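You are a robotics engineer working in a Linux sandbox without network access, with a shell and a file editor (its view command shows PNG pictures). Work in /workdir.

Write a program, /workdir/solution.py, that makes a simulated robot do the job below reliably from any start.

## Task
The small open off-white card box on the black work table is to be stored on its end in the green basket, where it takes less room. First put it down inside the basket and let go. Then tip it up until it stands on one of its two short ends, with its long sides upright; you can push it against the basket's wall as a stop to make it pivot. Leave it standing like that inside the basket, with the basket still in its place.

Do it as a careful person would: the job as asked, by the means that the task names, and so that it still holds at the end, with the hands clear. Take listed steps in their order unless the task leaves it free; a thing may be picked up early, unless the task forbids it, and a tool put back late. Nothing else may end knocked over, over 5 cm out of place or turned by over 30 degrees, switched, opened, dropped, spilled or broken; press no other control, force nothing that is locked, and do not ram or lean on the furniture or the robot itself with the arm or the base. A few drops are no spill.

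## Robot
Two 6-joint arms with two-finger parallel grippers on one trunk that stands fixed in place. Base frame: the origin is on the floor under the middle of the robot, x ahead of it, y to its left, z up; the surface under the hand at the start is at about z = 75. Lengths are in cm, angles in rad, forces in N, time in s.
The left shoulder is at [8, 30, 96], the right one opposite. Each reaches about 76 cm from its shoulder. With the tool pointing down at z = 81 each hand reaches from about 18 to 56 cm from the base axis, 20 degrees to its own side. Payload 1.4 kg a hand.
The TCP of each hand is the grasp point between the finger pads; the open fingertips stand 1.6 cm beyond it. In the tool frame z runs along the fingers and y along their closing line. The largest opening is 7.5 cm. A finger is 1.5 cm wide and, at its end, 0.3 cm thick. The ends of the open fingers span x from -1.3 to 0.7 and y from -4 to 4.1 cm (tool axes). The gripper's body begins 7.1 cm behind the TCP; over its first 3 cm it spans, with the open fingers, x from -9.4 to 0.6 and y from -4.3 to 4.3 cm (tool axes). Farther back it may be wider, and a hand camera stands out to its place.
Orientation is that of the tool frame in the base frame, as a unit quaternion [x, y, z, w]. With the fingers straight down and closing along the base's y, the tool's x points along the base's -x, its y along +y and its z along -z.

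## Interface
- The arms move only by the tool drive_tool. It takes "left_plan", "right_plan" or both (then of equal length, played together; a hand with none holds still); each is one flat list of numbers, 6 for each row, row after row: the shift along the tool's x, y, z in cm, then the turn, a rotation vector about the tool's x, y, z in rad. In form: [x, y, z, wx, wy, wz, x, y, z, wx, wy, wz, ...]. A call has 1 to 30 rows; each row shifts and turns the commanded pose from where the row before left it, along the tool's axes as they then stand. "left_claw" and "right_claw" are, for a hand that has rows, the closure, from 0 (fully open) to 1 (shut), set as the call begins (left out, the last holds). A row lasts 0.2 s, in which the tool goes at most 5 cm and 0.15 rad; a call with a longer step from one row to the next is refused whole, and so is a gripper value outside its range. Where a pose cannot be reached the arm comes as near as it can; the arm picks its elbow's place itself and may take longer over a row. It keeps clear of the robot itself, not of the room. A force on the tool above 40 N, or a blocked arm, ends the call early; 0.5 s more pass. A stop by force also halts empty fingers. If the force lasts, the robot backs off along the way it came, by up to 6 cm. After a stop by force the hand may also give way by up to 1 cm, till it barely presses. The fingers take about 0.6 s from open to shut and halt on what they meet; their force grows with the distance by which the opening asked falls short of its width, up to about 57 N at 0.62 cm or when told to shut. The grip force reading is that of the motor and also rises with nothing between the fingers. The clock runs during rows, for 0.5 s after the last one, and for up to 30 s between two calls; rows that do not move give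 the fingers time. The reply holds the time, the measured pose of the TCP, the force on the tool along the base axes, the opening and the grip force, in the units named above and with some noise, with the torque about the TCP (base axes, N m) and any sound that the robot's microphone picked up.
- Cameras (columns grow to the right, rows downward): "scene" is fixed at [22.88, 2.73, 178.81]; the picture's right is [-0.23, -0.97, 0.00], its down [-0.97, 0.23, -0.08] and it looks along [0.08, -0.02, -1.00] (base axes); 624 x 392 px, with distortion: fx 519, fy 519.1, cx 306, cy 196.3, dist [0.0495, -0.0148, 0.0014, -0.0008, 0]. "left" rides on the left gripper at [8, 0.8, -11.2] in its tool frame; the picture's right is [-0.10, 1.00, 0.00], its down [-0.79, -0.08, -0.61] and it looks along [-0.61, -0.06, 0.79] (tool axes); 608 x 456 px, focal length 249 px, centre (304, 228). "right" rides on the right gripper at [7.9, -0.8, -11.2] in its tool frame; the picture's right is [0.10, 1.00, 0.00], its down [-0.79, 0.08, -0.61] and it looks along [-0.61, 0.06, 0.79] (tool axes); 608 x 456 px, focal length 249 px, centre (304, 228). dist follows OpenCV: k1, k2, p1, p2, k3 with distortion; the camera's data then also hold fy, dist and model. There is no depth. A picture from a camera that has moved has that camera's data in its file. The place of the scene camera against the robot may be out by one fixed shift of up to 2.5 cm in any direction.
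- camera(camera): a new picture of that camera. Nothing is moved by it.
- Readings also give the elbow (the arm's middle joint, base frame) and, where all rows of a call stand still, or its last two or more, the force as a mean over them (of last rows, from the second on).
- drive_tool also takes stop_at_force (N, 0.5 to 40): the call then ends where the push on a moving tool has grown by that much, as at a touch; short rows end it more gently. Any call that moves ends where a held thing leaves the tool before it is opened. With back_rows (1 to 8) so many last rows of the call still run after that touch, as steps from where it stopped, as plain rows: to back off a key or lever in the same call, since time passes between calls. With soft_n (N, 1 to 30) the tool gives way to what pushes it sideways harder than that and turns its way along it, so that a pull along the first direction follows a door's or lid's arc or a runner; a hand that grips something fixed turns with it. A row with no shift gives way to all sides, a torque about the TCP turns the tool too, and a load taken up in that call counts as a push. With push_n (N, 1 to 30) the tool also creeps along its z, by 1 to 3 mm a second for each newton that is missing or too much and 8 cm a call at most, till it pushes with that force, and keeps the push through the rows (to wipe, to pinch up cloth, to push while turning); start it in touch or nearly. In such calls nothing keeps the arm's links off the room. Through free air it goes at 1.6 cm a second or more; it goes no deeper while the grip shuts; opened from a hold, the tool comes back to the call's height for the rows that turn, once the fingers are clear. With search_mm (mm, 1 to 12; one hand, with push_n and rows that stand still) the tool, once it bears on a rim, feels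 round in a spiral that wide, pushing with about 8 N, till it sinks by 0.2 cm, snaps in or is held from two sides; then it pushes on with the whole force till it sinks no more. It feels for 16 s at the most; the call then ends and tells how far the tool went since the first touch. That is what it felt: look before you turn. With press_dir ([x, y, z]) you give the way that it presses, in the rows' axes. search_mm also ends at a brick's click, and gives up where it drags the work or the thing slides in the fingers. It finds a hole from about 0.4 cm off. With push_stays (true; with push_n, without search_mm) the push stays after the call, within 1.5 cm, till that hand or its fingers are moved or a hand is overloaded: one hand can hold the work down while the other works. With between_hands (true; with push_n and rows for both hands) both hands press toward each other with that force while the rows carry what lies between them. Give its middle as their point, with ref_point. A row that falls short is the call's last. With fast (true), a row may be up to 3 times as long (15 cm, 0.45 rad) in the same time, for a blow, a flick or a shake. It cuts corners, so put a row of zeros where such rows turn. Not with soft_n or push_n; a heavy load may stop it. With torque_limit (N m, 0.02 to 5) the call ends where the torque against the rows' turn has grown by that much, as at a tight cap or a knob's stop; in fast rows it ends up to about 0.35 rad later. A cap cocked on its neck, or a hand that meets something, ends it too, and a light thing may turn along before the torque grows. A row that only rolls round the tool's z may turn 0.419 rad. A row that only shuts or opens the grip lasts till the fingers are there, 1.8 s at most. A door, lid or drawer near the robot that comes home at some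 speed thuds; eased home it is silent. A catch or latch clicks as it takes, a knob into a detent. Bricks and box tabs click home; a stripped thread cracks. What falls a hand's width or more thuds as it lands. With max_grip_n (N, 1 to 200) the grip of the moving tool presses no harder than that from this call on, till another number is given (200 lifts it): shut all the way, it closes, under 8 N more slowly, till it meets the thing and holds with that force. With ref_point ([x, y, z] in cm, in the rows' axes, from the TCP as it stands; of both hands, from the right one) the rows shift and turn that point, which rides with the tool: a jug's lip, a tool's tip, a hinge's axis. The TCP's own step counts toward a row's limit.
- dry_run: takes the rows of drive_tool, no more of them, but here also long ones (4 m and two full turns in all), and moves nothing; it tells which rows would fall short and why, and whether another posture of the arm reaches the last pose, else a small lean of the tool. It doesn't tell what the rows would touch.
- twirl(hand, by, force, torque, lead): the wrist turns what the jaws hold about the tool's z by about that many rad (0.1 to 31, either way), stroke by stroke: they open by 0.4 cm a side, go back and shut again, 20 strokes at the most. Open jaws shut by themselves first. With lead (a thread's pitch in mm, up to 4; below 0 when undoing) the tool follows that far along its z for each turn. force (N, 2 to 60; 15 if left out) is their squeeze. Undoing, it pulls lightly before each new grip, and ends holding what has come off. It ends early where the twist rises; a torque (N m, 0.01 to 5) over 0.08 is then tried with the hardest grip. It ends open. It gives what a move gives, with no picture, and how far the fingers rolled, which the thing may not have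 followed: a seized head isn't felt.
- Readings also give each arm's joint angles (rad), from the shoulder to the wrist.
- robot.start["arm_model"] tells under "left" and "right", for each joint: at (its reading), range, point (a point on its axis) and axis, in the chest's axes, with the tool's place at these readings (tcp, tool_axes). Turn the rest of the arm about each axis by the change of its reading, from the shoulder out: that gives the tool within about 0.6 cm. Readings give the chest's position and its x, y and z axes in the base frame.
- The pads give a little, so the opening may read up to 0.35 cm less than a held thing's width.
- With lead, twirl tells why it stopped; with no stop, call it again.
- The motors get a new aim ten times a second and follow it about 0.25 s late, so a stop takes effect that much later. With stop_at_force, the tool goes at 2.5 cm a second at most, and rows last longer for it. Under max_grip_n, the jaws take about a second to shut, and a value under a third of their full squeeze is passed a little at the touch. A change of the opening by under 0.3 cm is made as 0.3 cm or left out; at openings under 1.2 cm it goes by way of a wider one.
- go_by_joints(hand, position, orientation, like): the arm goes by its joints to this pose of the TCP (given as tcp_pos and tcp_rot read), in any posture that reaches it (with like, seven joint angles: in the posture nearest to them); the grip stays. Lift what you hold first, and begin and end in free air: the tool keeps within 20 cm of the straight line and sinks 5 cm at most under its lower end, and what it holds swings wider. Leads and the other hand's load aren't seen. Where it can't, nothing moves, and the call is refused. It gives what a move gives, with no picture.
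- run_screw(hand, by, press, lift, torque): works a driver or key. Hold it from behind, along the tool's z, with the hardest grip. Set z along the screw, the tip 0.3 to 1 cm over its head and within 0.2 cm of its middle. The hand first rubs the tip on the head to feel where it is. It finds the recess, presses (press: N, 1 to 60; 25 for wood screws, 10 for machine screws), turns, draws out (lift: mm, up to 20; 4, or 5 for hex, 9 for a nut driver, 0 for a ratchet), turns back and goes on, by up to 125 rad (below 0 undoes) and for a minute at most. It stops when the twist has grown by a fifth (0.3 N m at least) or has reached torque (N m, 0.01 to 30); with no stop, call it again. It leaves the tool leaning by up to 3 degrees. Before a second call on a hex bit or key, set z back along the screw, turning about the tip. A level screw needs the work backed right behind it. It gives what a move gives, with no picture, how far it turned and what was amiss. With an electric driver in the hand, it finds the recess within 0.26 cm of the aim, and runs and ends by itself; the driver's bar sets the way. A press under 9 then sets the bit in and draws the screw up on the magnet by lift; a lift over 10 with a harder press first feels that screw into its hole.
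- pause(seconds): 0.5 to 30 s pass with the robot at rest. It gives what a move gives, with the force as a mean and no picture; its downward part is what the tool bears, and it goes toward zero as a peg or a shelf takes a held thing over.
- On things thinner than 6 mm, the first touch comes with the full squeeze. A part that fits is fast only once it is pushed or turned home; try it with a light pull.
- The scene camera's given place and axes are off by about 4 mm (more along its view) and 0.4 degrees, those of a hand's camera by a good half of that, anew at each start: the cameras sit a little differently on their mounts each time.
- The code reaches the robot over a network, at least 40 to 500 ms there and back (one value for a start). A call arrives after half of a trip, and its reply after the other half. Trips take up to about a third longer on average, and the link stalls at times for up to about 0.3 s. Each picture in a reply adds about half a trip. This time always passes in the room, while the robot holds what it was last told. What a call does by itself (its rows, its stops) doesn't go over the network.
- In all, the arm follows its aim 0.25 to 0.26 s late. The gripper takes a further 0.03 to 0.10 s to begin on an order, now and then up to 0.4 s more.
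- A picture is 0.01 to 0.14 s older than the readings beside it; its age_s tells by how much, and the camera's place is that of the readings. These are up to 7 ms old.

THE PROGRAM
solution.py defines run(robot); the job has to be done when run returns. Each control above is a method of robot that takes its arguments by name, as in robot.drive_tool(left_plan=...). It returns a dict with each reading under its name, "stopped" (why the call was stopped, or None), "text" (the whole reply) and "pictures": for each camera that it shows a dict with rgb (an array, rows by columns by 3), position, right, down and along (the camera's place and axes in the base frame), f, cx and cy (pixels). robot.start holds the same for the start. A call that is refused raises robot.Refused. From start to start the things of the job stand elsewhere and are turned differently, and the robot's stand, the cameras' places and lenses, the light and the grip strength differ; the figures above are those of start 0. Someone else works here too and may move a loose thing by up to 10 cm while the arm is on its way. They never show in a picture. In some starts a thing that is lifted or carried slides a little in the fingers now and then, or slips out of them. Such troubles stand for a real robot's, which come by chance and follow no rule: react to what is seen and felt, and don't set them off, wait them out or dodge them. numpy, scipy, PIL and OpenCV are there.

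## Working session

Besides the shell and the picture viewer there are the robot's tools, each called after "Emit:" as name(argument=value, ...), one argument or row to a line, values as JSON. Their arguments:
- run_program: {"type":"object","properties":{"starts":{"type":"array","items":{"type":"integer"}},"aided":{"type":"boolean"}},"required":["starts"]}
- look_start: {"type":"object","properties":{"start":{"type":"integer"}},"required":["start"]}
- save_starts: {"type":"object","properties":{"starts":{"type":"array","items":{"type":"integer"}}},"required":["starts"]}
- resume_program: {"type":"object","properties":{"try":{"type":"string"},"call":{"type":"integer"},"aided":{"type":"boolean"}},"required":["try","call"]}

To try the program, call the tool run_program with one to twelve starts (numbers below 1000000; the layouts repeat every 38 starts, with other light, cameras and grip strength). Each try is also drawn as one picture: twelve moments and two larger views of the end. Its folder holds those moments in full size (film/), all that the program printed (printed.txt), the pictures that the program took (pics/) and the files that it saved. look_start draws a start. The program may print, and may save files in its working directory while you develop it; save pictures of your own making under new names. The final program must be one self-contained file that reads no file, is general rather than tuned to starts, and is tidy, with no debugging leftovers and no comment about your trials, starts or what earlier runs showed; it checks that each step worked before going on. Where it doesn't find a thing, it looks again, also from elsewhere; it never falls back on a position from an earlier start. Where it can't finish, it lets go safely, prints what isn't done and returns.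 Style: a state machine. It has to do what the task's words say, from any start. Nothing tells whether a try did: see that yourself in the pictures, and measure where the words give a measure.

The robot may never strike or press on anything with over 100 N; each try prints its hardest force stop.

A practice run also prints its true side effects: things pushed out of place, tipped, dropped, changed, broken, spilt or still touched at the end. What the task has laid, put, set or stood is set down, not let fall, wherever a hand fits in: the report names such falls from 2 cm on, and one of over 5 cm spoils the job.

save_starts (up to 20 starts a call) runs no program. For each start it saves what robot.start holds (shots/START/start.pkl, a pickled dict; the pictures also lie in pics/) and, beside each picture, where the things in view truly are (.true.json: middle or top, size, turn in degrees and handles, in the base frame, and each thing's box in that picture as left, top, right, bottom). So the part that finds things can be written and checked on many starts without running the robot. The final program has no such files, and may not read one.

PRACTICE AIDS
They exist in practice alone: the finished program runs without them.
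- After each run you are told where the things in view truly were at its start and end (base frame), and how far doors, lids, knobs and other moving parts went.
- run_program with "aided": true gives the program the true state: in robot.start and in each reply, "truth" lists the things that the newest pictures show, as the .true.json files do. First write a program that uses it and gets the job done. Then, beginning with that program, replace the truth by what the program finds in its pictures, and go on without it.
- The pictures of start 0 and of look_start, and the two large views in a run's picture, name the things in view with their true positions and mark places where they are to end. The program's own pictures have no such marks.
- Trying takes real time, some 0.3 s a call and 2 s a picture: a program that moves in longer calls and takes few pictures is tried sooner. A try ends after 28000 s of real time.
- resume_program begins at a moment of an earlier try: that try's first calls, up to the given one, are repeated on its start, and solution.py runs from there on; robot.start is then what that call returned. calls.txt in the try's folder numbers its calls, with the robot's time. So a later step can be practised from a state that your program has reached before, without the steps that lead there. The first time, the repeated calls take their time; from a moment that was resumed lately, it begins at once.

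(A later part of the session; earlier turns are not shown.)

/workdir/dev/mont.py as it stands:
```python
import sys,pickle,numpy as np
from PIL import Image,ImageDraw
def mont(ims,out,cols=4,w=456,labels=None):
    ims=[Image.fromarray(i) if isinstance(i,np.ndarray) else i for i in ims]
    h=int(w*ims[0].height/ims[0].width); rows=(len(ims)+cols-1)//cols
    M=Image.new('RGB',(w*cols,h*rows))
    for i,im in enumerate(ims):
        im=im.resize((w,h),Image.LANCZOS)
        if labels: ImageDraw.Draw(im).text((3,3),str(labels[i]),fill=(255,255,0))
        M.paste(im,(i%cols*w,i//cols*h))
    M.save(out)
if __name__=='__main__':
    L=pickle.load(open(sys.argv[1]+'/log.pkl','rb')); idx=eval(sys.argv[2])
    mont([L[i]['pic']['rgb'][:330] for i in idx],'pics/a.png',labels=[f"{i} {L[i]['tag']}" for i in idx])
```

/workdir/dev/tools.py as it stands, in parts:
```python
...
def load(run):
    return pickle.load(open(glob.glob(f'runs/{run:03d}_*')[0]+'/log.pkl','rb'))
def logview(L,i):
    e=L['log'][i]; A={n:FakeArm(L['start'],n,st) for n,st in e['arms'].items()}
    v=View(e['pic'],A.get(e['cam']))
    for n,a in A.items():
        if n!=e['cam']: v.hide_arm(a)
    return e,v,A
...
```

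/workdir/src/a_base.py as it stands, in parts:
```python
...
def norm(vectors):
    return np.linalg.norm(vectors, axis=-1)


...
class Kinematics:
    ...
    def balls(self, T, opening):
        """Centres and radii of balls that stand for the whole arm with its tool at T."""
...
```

View /workdir/pics/a.png

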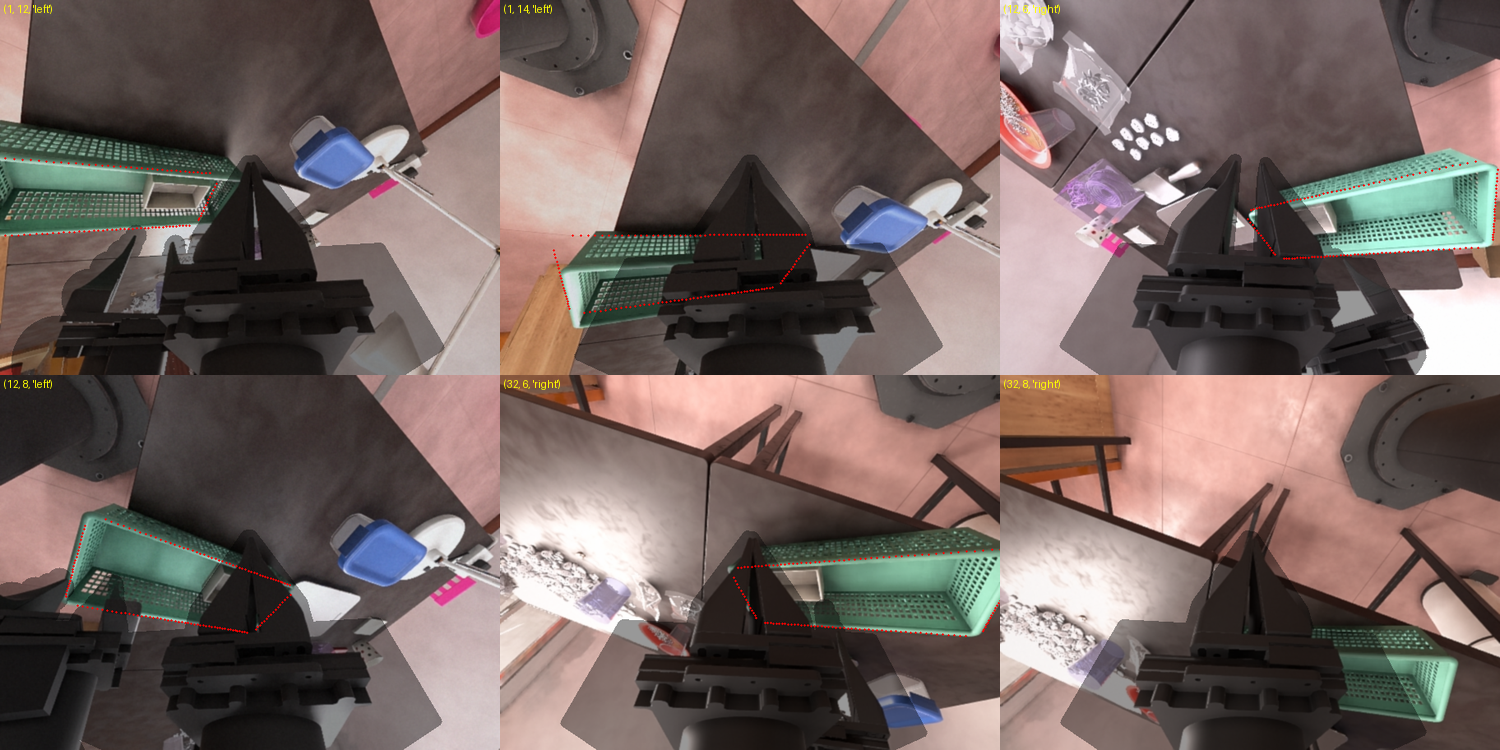

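```bash
cd /workdir; ls runs/016_start12; sed -n 22,26p runs/016_start12/calls.txt | cut -c1-600; ls runs/016_start12/film; python3 - <<'E'
import sys; sys.path.insert(0,'dev')
from tools import *
L=pickle.load(open(f'runs/016_start12/log.pkl','rb')); print(L['start'].keys()); print(L['start']['text'][:1500]); print(L['start']['arm_model']['left'])
E
```

```text
calls.txt
film
film.png
log.pkl
pics
printed.txt
solution.py
trace.txt
22 46.0 s camera
23 50.4 s drive_tool
24 54.5 s drive_tool
25 54.6 s camera
26 55.6 s drive_tool
00_0s.png
01_7s.png
02_22s.png
03_29s.png
04_43s.png
05_56s.png
06_67s.png
07_82s.png
08_95s.png
09_95s.png
10_111s.png
11_123s.png
dict_keys(['stopped', 'text', 't', 'left_tcp_pos', 'left_tcp_rot', 'left_wrist_force', 'left_wrist_torque', 'left_opening', 'left_grasp_force', 'left_joint angles', 'left_elbow', 'right_tcp_pos', 'right_tcp_rot', 'right_wrist_force', 'right_wrist_torque', 'right_opening', 'right_grasp_force', 'right_joint angles', 'right_elbow', 'chest position', 'chest axes', 'truth', 'arm_model'])
t: 0.0
left_tcp_pos: [30.97, 23.98, 100.07]
left_tcp_rot: [0.001, 1.0, -0.003, -0.009]
left_wrist_force: [0.8, -0.2, 0.2]
left_wrist_torque: [0.02, 0.01, 0.01]
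left_opening: 7.49
left_grasp_force: 0.1
left_joint angles: [0.199, 0.122, 0.0, 1.618, 1.419, 1.562, 0.195]
left_elbow: [11.11, 29.0, 122.2]
right_tcp_pos: [26.5, -6.54, 100.18]
right_tcp_rot: [-0.001, 1.0, 0.001, 0.002]
right_wrist_force: [-0.7, -0.1, 0.0]
right_wrist_torque: [-0.05, 0.03, -0.04]
right_opening: 7.49
right_grasp_force: 0.0
right_joint angles: [0.756, 0.272, 0.0, 1.429, 1.438, 1.573, 0.754]
right_elbow: [12.59, -23.81, 121.37]
chest position: [-0.02, -0.01, 96.01]
chest axes: [[1.0, 0.0, 0.0], [0.0, 1.0, 0.0], [0.0, 0.0, 1.0]]
{'at': [0.19827, 0.12217, 0.0, 1.61722, 1.4193, 1.56294, 0.19618], 'range': [[-2.58309, 3.01942], [-1.53589, 2.05949], [0.0, 0.0], [0.03491, 3.05433], [-1.53589, 1.53589], [0.03491, 3.10669], [-2.05949, 2.05949]], 'point': [[6.0, 30.0, -4.09], [7.96, 29.6, 0.0], [7.96, 29.6, 0.0], [11.12, 28.97, 26.2], [35.78, 24.01, 28.01], [39.53, 23.26, 20.54], [35.6, 24.03, 17.08]], 'axis': [[0.0, 0.0, -1.0], [0.1969, 0.9804, 0.0], [0.0, 0.0, 0.0], [0.1969, 0.9804, 0.0], [0.1969, 0.9804, 0.0], [0.9803, -0.1969, -0.0171], [0.0183, 0.0044, 0.9998]], 'slides': [False, False, False, False, False, False, False], 'tcp': [30.96, 23.98, 4.06], 'tool_axes': [[-0.9998, 0.0021, 0.0183], [0.002, 1.0, -0.0044], [-0.0183, -0.0044, -0.9998]]}
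```

View /workdir/runs/016_start12/film.png

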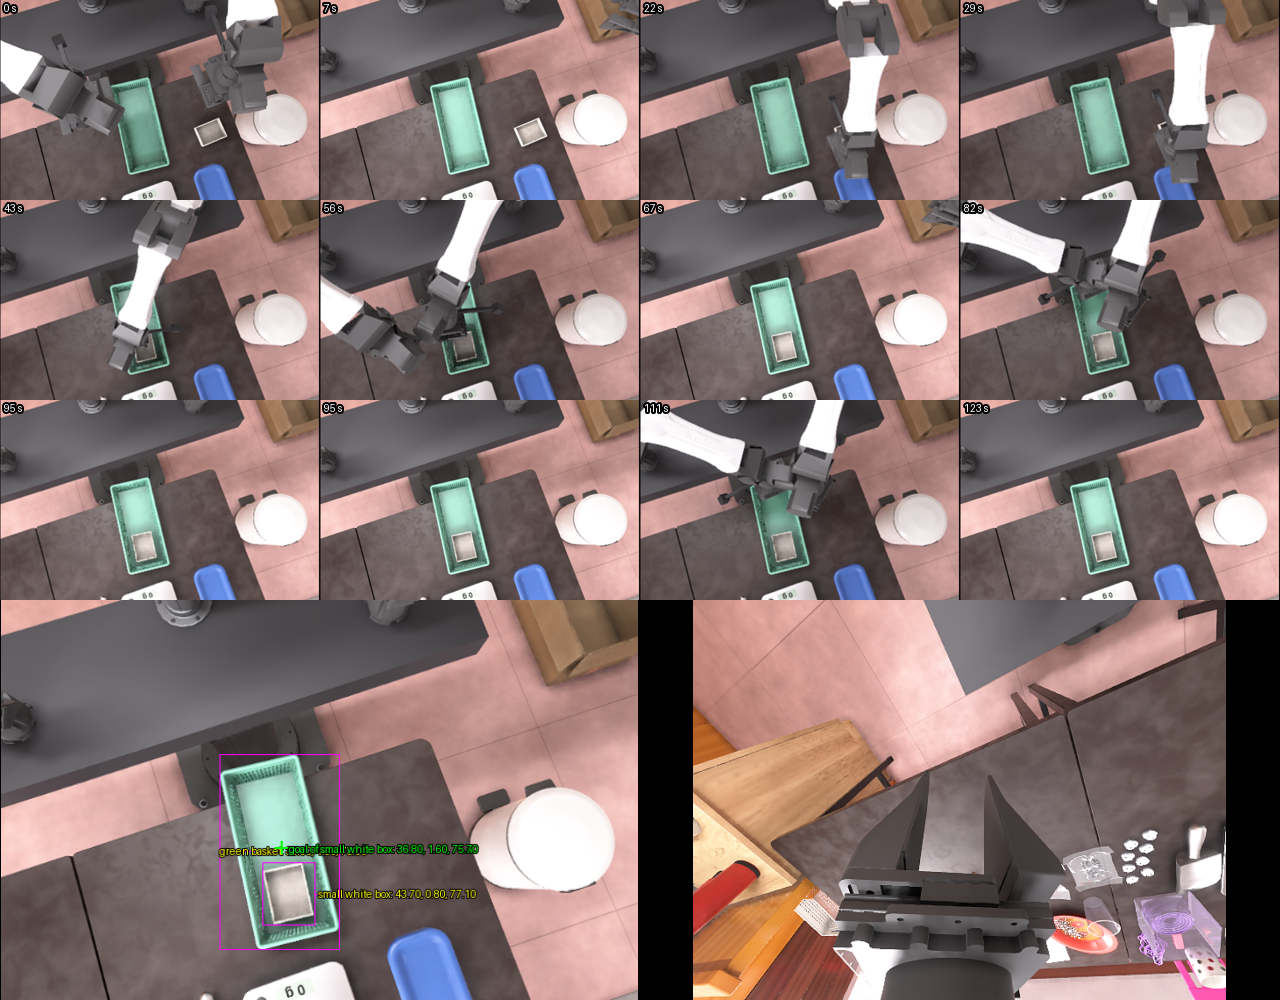

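```bash
cd /workdir; python3 - <<'E'
import sys; sys.path.insert(0,'dev')
from tools import *
for s in (1,12,32,0):
    L=pickle.load(open(f'runs/016_start{s}/log.pkl' if s else 'runs/015_start0/log.pkl','rb'))
    for i,e in enumerate(L['log']):
        if e['state']=='hold':
            e,v,A=logview(L,i); (c1,r1),(c2,r2)=[a.kinematics.balls(a.read,a.opening) for a in A.values()]
            g=norm(c1[:,None]-c2)-r1[:,None]-r2; k=np.unravel_index(g.argmin(),g.shape); print(s,i,round(g.min(),1),k,len(r1))
E
for s in 3 ; do echo == $s; grep -v "fit lean" runs/016_start$s/trace.txt | awk '/\] (hold)/{p=1} p' | head -130 ; done | cut -c1-150
```

```text
1 12 -1.6 (np.int64(34), np.int64(34)) 46
1 14 -2.2 (np.int64(34), np.int64(33)) 46
12 6 -1.9 (np.int64(34), np.int64(34)) 46
12 8 -0.9 (np.int64(30), np.int64(34)) 46
12 10 -0.2 (np.int64(20), np.int64(34)) 46
32 6 -2.9 (np.int64(33), np.int64(29)) 46
32 8 -1.2 (np.int64(33), np.int64(34)) 46
32 10 10.9 (np.int64(33), np.int64(34)) 46
0 6 4.4 (np.int64(22), np.int64(28)) 46
0 8 5.9 (np.int64(34), np.int64(30)) 46
== 3
[48] hold box (49.6 -28.4 75.4 y-162) bk (47.4 -21.4 75.0 y17)
    r 2 at [ 47.76 -24.87  87.5 ] lag [-0.17  0.02 -0.42] op 3.96 [47.3, -21.6, 78.0]
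    l 37 at [ 44.5  -12.23  87.5 ] lag [0.25 0.06 0.48] op 0.07 [47.3, -21.6, 78.0]
  pic 13 left TRUE box [49.6, -28.4, 77.1] -162.0 t0 bk [47.3, -21.6, 78.0] 18.0 t0
    fit basket (45.9 -24.2 75.0 y14) sup 0.83 seen 0.74 dbt 0.04 hol 0.00 miss 0.41 err [ 0.8   6.15 -1.03]
    l 4 at [ 43.31 -14.92  85.03] lag [ 0.12  0.07 -0.02] op 0.07 [47.3, -21.6, 78.0]
    l 9 at [ 43.02 -14.23  80.57] lag [ 0.28 -0.44  1.  ] op 0.07 [47.3, -21.6, 78.0]
    l 7 at [ 42.87 -14.06  78.45] lag [ 0.28 -0.77  1.4 ] op 0.04 [47.5, -21.8, 78.0]
    l 8 at [ 43.09 -14.43  78.49] lag [ 2.05 -2.97  4.44] op 0.04 [47.8, -22.1, 78.0]
[56] get_behind box (49.6 -28.4 75.4 y-162) bk (45.9 -24.2 75.0 y14)
  pic 14 right TRUE box [50.1, -29.0, 77.2] -162.0 t0 bk [47.8, -22.1, 78.0] 18.0 t0
    fit basket (48.1 -22.0 75.0 y17) sup 0.93 seen 0.69 dbt 0.03 hol 0.00 miss 0.21 err [-0.68 -0.06  0.17]
    fit lying (50.2 -29.0 75.4 y18) sup 1.00 seen 1.00 dbt 0.03 hol 1.00 miss 0.32 err [-0.79 -0.13  0.2 ]
    r 5 tip [ 0.16 11.14  7.09] lag [0.19 0.08 0.61] box [0.06 5.23 1.8 ] t0 y0 sh 0.0 h 7.0 l 5.9 hold [21.3   2.05]
    r 9 tip [-0.04 10.95  0.91] lag [ 0.17 -0.02  0.58] box [-0.04  5.26  1.8 ] t1 y0 sh -0.0 h 0.8 l 5.7 hold [21.31  2.04]
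    r 1 tip [-0.05 10.97  0.73] lag [ 0.16 -0.1   0.62] box [-0.04  5.26  1.8 ] t1 y0 sh -0.0 h 0.6 l 5.7 hold [21.31  2.04]
[60] tip_up box (50.3 -28.9 75.4 y-161) bk (48.1 -22.0 75.0 y18)
    r 10 tip [-0.13  8.13  0.94] lag [-0.07  0.9   0.37] box [0.   4.09 1.9 ] t1 y0 sh -0.0 h 0.7 l 4.0 hold [21.29  2.04]
    r 8 tip [-0.54  7.76  2.54] lag [-0.46  0.93 -0.9 ] box [-0.07  3.74  2.7 ] t11 y0 sh -0.1 h 0.8 l 4.0 hold [21.27  2.05]
    r 6 tip [-0.64  7.61  4.23] lag [-0.54  1.67 -1.06] box [-0.01  3.76  3.5 ] t20 y1 sh -0.2 h 1.1 l 4.0 hold [21.25  2.05]
    r 4 tip [-0.68  7.38  5.4 ] lag [-0.57  2.43 -1.13] box [-0.04  3.67  4.2 ] t28 y1 sh -0.2 h 1.0 l 4.0 hold [21.19  2.06]
    r 3 tip [-0.78  7.05  6.16] lag [-0.66  2.63 -1.  ] box [-0.04  3.67  4.5 ] t33 y0 sh -0.3 h 1.1 l 4.0 hold [21.06  2.13]
    r 1 tip [-0.77  7.04  6.49] lag [-0.65  2.47 -0.86] box [-0.04  3.67  4.7 ] t35 y0 sh -0.3 h 1.1 l 4.1 hold [21.06  2.13]
    r 1 tip [-0.76  7.03  6.48] lag [-0.65  2.46 -0.87] box [0.06 3.64 4.7 ] t35 y0 sh -0.3 h 1.1 l 4.1 hold [21.05  2.14]
    r 1 tip [-0.72  6.97  6.56] lag [-0.62  2.41 -0.8 ] box [0.06 3.64 4.7 ] t36 y0 sh -0.3 h 1.1 l 4.1 hold [21.04  2.14]
    r 1 tip [-0.77  6.9   6.68] lag [-0.66  2.4  -0.69] box [0.03 3.54 4.8 ] t37 y0 sh -0.3 h 1.0 l 4.1 hold [21.03  2.14]
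    r 1 tip [-0.73  6.85  6.87] lag [-0.62  2.43 -0.77] box [0.03 3.54 4.9 ] t38 y0 sh -0.3 h 1.1 l 4.1 hold [21.02  2.15]
    r 2 tip [-0.71  6.69  7.34] lag [-0.61  2.32 -0.63] box [0.01 3.45 5.1 ] t41 y0 sh -0.3 h 1.1 l 4.2 hold [21.02  2.15]
    r 9 tip [-0.42  6.16  9.71] lag [-0.34 -0.05 -0.8 ] box [-0.05  5.44  1.8 ] t0 y-1 sh -0.3 h 9.7 l 1.1 hold [21.03  2.14]
    r 4 tip [-0.36  6.04 13.03] lag [-0.28  0.02 -0.98] box [-0.05  5.44  1.8 ] t0 y-1 sh -0.3 h 13.0 l 0.9 hold [21.04  2.13]
[73] check box (50.9 -30.6 75.4 y18) bk (48.1 -22.0 75.0 y18)
  pic 15 right TRUE box [49.4, -29.4, 77.2] -165.0 t0 bk [47.5, -22.6, 78.0] 16.0 t0
    fit basket (47.8 -22.2 75.0 y15) sup 0.93 seen 0.76 dbt 0.03 hol 0.00 miss 0.21 err [-0.3  -0.5   0.05]
    fit lying (49.5 -29.2 75.4 y14) sup 1.00 seen 1.00 dbt 0.03 hol 0.91 miss 0.25 err [-0.85  0.1   0.25]
[74] try_again box (49.5 -29.3 75.4 y17) bk (47.4 -22.3 75.0 y18)
[74] get_behind box (49.5 -29.3 75.4 y17) bk (47.4 -22.3 75.0 y18)
  pic 16 right TRUE box [49.4, -29.4, 77.2] -165.0 t0 bk [47.5, -22.6, 78.0] 16.0 t0
    fit basket (47.9 -22.2 75.0 y15) sup 0.93 seen 0.75 dbt 0.03 hol 0.00 miss 0.22 err [-0.24 -0.37  0.03]
    fit lying (49.5 -29.3 75.4 y14) sup 1.00 seen 1.00 dbt 0.03 hol 0.84 miss 0.25 err [-0.75  0.14  0.2 ]
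    r 10 tip [-0.55 10.97  6.2 ] lag [-0.28 -0.15 -0.31] box [-0.14  5.47  1.8 ] t0 y-1 sh -0.0 h 6.1 l 5.5 hold [21.18  2.13]
    r 1 tip [-0.44 11.19  6.23] lag [-0.44 -0.09 -0.28] box [-0.12  5.56  1.8 ] t0 y-1 sh -0.0 h 6.2 l 5.6 hold [21.19  2.12]
    r 9 tip [ 0.4  11.13  0.97] lag [ 0.19 -0.09  0.6 ] box [-0.14  5.47  1.8 ] t0 y-1 sh 0.0 h 0.9 l 5.7 hold [21.2   2.12]
    r 1 tip [ 0.23 11.07  0.72] lag [ 0.65 -0.14  0.61] box [-0.14  5.47  1.8 ] t0 y-1 sh 0.0 h 0.7 l 5.6 hold [21.2   2.12]
[79] tip_up box (49.5 -29.3 75.4 y17) bk (47.4 -22.4 75.0 y18)
    r 11 tip [-0.4   8.02  0.85] lag [-0.15  0.8   0.3 ] box [-0.21  4.13  1.8 ] t1 y0 sh 0.0 h 0.7 l 3.8 hold [21.22  2.12]
    r 8 tip [-0.56  7.76  2.65] lag [-0.29  0.9  -0.79] box [-0.35  3.65  2.7 ] t12 y0 sh 0.0 h 0.9 l 4.0 hold [21.22  2.12]
    r 6 tip [-0.76  7.55  4.31] lag [-0.46  1.56 -0.97] box [-0.54  3.71  3.6 ] t20 y1 sh -0.1 h 1.1 l 3.9 hold [21.2   2.12]
    r 4 tip [-0.73  7.34  5.59] lag [-0.42  2.32 -0.95] box [-0.54  3.71  4.3 ] t28 y1 sh -0.1 h 1.2 l 3.9 hold [21.17  2.13]
    r 2 tip [-0.7   7.12  6.43] lag [-0.4   2.62 -0.73] box [-0.57  3.61  4.7 ] t34 y1 sh -0.1 h 1.2 l 3.9 hold [21.16  2.14]
    r 1 tip [-0.71  7.08  6.68] lag [-0.42  2.44 -0.68] box [-0.57  3.61  4.8 ] t35 y0 sh -0.1 h 1.3 l 4.0 hold [21.16  2.14]
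    r 1 tip [-0.71  7.07  6.71] lag [-0.41  2.47 -0.64] box [-0.57  3.61  4.8 ] t35 y0 sh -0.1 h 1.3 l 4.0 hold [21.15  2.14]
    r 1 tip [-0.69  7.03  6.75] lag [-0.39  2.44 -0.61] box [-0.48  3.59  4.9 ] t36 y0 sh -0.1 h 1.2 l 3.9 hold [21.15  2.14]
    r 1 tip [-0.65  6.93  6.98] lag [-0.36  2.39 -0.57] box [-0.5   3.49  5.  ] t37 y0 sh -0.1 h 1.2 l 4.0 hold [21.14  2.14]
    r 2 tip [-0.67  6.86  7.31] lag [-0.37  2.41 -0.62] box [-0.5   3.49  5.1 ] t40 y0 sh -0.1 h 1.2 l 4.1 hold [21.13  2.14]
    r 2 tip [-0.65  6.59  7.89] lag [-0.36  2.21 -0.52] box [-0.53  3.39  5.4 ] t44 y0 sh -0.1 h 1.3 l 4.1 hold [21.12  2.15]
    r 8 tip [-0.62  6.02  9.67] lag [-0.35 -0.09 -0.85] box [-0.68  5.41  1.8 ] t0 y-1 sh -0.1 h 9.6 l 0.7 hold [21.15  2.14]
    r 4 tip [-0.64  6.06 13.23] lag [-0.37  0.04 -0.79] box [-0.68  5.41  1.8 ] t0 y-1 sh -0.1 h 13.2 l 0.7 hold [21.16  2.13]
[92] check box (50.0 -31.0 75.4 y18) bk (47.4 -22.4 75.0 y18)
  pic 17 right TRUE box [48.8, -29.6, 77.2] -165.0 t0 bk [47.5, -22.6, 78.0] 16.0 t0
    fit basket (47.8 -22.2 75.0 y15) sup 0.94 seen 0.73 dbt 0.03 hol 0.00 miss 0.22 err [-0.27 -0.37 -0.03]
    fit lying (48.9 -29.4 75.4 y-165) sup 1.00 seen 1.00 dbt 0.03 hol 0.86 miss 0.23 err [-0.75  0.17  0.16]
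[93] try_again box (48.8 -29.4 75.4 y18) bk (47.3 -22.3 75.0 y18)
[93] get_behind box (48.8 -29.4 75.4 y18) bk (47.3 -22.3 75.0 y18)
  pic 18 right TRUE box [48.8, -29.5, 77.2] -165.0 t0 bk [47.5, -22.6, 78.0] 16.0 t0
    fit basket (47.8 -22.2 75.0 y15) sup 0.93 seen 0.74 dbt 0.03 hol 0.00 miss 0.21 err [-0.32 -0.26  0.03]
    fit lying (48.9 -29.4 75.4 y-165) sup 1.00 seen 1.00 dbt 0.03 hol 0.91 miss 0.24 err [-0.78  0.26  0.22]
    r 10 tip [-0.91 11.    6.41] lag [-0.06 -0.15 -0.1 ] box [-0.65  5.51  1.8 ] t0 y-1 sh 0.0 h 6.4 l 5.5 hold [21.08  2.12]
    r 9 tip [-0.71 11.11  1.04] lag [ 0.06 -0.18  0.67] box [-0.68  5.41  1.8 ] t1 y-1 sh 0.0 h 0.9 l 5.7 hold [21.09  2.11]
    r 1 tip [-0.68 11.22  0.78] lag [ 0.21 -0.1   0.74] box [-0.68  5.41  1.8 ] t1 y0 sh 0.0 h 0.6 l 5.8 hold [21.09  2.11]
[97] tip_up box (48.8 -29.4 75.4 y18) bk (47.4 -22.3 75.0 y18)
    r 11 tip [-0.91  7.96  0.85] lag [-0.06  0.74  0.3 ] box [-0.72  4.18  1.8 ] t1 y0 sh 0.0 h 0.7 l 3.8 hold [21.1   2.11]
    r 8 tip [-1.15  7.66  2.55] lag [-0.29  0.82 -0.89] box [-0.96  3.72  2.6 ] t11 y0 sh 0.0 h 0.9 l 3.9 hold [21.1   2.11]
    r 6 tip [-1.43  7.55  4.29] lag [-0.54  1.58 -0.98] box [-1.18  3.68  3.6 ] t20 y1 sh 0.0 h 1.1 l 3.9 hold [21.1   2.11]
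    r 4 tip [-1.39  7.33  5.64] lag [-0.5   2.31 -0.89] box [-1.18  3.68  4.3 ] t29 y1 sh 0.0 h 1.2 l 3.8 hold [21.08  2.12]
    r 2 tip [-1.35  7.07  6.41] lag [-0.45  2.55 -0.74] box [-0.98  3.63  4.7 ] t34 y1 sh -0.1 h 1.2 l 3.9 hold [21.06  2.13]
    r 1 tip [-1.35  7.07  6.6 ] lag [-0.45  2.48 -0.75] box [-0.98  3.63  4.8 ] t35 y1 sh -0.1 h 1.2 l 3.9 hold [21.06  2.13]
    r 1 tip [-1.34  7.05  6.61] lag [-0.45  2.47 -0.74] box [-0.98  3.63  4.8 ] t35 y1 sh -0.1 h 1.2 l 3.9 hold [21.05  2.13]
    r 1 tip [-1.34  7.05  6.61] lag [-0.45  2.48 -0.74] box [-1.08  3.66  4.8 ] t35 y1 sh -0.1 h 1.2 l 3.9 hold [21.05  2.13]
    r 1 tip [-1.32  6.99  6.74] lag [-0.42  2.42 -0.67] box [-1.08  3.66  4.8 ] t36 y1 sh -0.1 h 1.3 l 3.9 hold [21.04  2.13]
    r 1 tip [-1.33  6.95  6.9 ] lag [-0.44  2.45 -0.79] box [-1.08  3.66  4.9 ] t37 y1 sh -0.1 h 1.3 l 3.9 hold [21.04  2.13]
    r 2 tip [-1.31  6.78  7.37] lag [-0.42  2.31 -0.63] box [-1.01  3.53  5.2 ] t40 y1 sh -0.1 h 1.3 l 4.0 hold [21.03  2.14]
    r 9 tip [-1.2   6.33  9.67] lag [-0.33  0.04 -0.85] box [-1.19  5.45  1.8 ] t1 y-1 sh -0.1 h 9.6 l 1.1 hold [21.06  2.12]
    r 4 tip [-1.07  6.16 13.15] lag [-0.2   0.15 -0.87] box [-1.16  5.55  1.8 ] t1 y-1 sh -0.1 h 13.1 l 0.9 hold [21.07  2.12]
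[110] check box (49.4 -31.1 75.4 y18) bk (47.4 -22.3 75.0 y18)
  pic 19 right TRUE box [48.4, -29.6, 77.2] -165.0 t1 bk [47.6, -22.6, 78.1] 16.0 t1
    fit basket (47.8 -22.3 75.0 y16) sup 0.92 seen 0.74 dbt 0.03 hol 0.00 miss 0.23 err [-0.4  -0.01 -0.  ]
    fit lying (48.4 -29.7 75.4 y15) sup 1.00 seen 1.00 dbt 0.03 hol 0.95 miss 0.24 err [-0.91  0.59  0.22]
[111] try_again box (48.4 -29.7 75.4 y18) bk (47.4 -22.4 75.0 y18)
  !! Setback('the box did not stay up')
[111] recover box (48.4 -29.7 75.4 y18) bk (47.4 -22.4 75.0 y18)
    l 8 at [ 42.97 -14.11  78.49] lag [ 0.19 -0.59  0.94] op 0.07 
    l 13 at [ 43.21 -14.62  83.91] lag [ 0.02  0.37 -1.14] op 0.07 
    l 2 at [ 43.19 -14.63  85.86] lag [ 0.    0.36 -1.14] op 0.07 
[114] survey box (48.4 -29.7 75.4 y18) bk (47.4 -22.4 75.0 y18)
    l 39 at [ 23.82  46.6  100.89] lag [ 0.28  0.23 -0.11] op 0.07 
    r 15 at [ 23.65 -46.36 100.87] lag [ 0.09 -0.01 -0.13] op 3.96 
  pic 20 scene TRUE box [48.2, -29.0, 77.1] -164.0 t0 bk [47.3, -21.9, 78.0] 17.0 t0
    fit basket (47.9 -21.9 75.0 y17) sup 1.00 seen 1.00 dbt 0.13 hol 0.00 miss 0.08 err [-0.04 -0.01  0.66]
    fit lying (48.7 -28.6 75.4 y17) sup 1.00 seen 1.00 dbt 0.23 hol 0.92 miss 0.49 err [-0.04 -0.01  0.6 ]
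[118] plan box (48.7 -28.6 75.4 y17) bk (47.9 -21.9 75.0 y17)
[118] hold box (48.7 -28.6 75.4 y17) bk (47.9 -21.9 75.0 y17)
    r 17 at [ 47.78 -24.85  88.16] lag [-0.39 -0.12  0.24] op 3.96 [47.3, -21.9, 78.0]
    l 42 at [ 46.25 -18.44  87.28] lag [0.07 0.28 0.49] op 0.07 [47.3, -21.9, 78.0]
  pic 21 left TRUE box [48.2, -29.0, 77.1] -164.0 t0 bk [47.3, -21.9, 78.0] 17.0 t0
    fit basket None
    l 4 at [ 46.41 -18.68  84.88] lag [0.23 0.04 1.09] op 0.07 [47.3, -21.9, 78.0]
    l 10 at [ 45.85 -17.85  78.39] lag [ 0.29 -0.33  1.2 ] op 0.04 [47.3, -21.9, 78.0]
    l 5 at [ 46.28 -18.26  78.32] lag [ 0.77 -1.12  2.73] op 0.04 [47.7, -22.4, 78.0]
    l 8 at [ 46.58 -18.63  78.38] lag [ 2.61 -3.32  5.79] op 0.0 [47.6, -22.3, 78.0]
  !! Setback("the left hand did not meet the basket's floor")
[126] recover box (48.7 -28.6 75.4 y17) bk (47.9 -21.9 75.0 y17)
    l 8 at [ 46.37 -18.25  78.34] lag [ 0.67 -0.88  2.25] op 0.04 
    l 14 at [ 46.26 -18.4   82.74] lag [ 0.08  0.32 -1.05] op 0.07 
    l 4 at [ 46.3 -18.4  85.8] lag [ 0.12  0.32 -1.2 ] op 0.07 
[129] survey box (48.7 -28.6 75.4 y17) bk (47.9 -21.9 75.0 y17)
    l 42 at [ 23.96  46.44 100.97] lag [ 0.42  0.07 -0.03] op 0.07 
    r 17 at [ 23.7  -46.5  100.78] lag [ 0.14 -0.15 -0.22] op 3.96 
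  pic 22 scene TRUE box [47.8, -29.0, 77.1] -166.0 t0 bk [47.2, -21.9, 78.0] 14.0 t0
    fit basket (47.7 -21.8 75.0 y15) sup 1.00 seen 1.00 dbt 0.13 hol 0.00 miss 0.10 err [-0.04 -0.01  0.69]
    fit lying (48.3 -28.7 75.4 y14) sup 1.00 seen 1.00 dbt 0.22 hol 0.85 miss 0.48 err [-0.04 -0.01  0.63]
[133] plan box (48.3 -28.7 75.4 y14) bk (47.7 -21.8 75.0 y15)
[133] hold box (48.3 -28.7 75.4 y14) bk (47.7 -21.8 75.0 y15)
    r 17 at [ 47.56 -24.99  88.24] lag [-0.37 -0.2   0.32] op 3.96 [47.2, -21.9, 78.0]
    l 42 at [ 46.26 -18.28  87.35] lag [0.15 0.29 0.56] op 0.07 [47.2, -21.9, 78.0]
  pic 23 left TRUE box [47.8, -29.0, 77.1] -166.0 t0 bk [47.2, -21.9, 78.0] 14.0 t0
    fit basket None
    l 4 at [ 46.59 -18.62  84.97] lag [ 0.48 -0.05  1.18] op 0.07 [47.2, -21.9, 78.0]
    l 1 at [ 45.89 -18.21  83.46] lag [ 0.27  0.3  -0.33] op 0.07 [47.2, -21.9, 78.0]
    l 1 at [ 46.27 -18.75  84.53] lag [0.43 0.12 0.74] op 0.07 [47.2, -21.9, 78.0]
    l 10 at [ 45.68 -17.7   78.56] lag [ 0.34 -0.27  1.02] op 0.07 [47.2, -21.9, 78.0]
```

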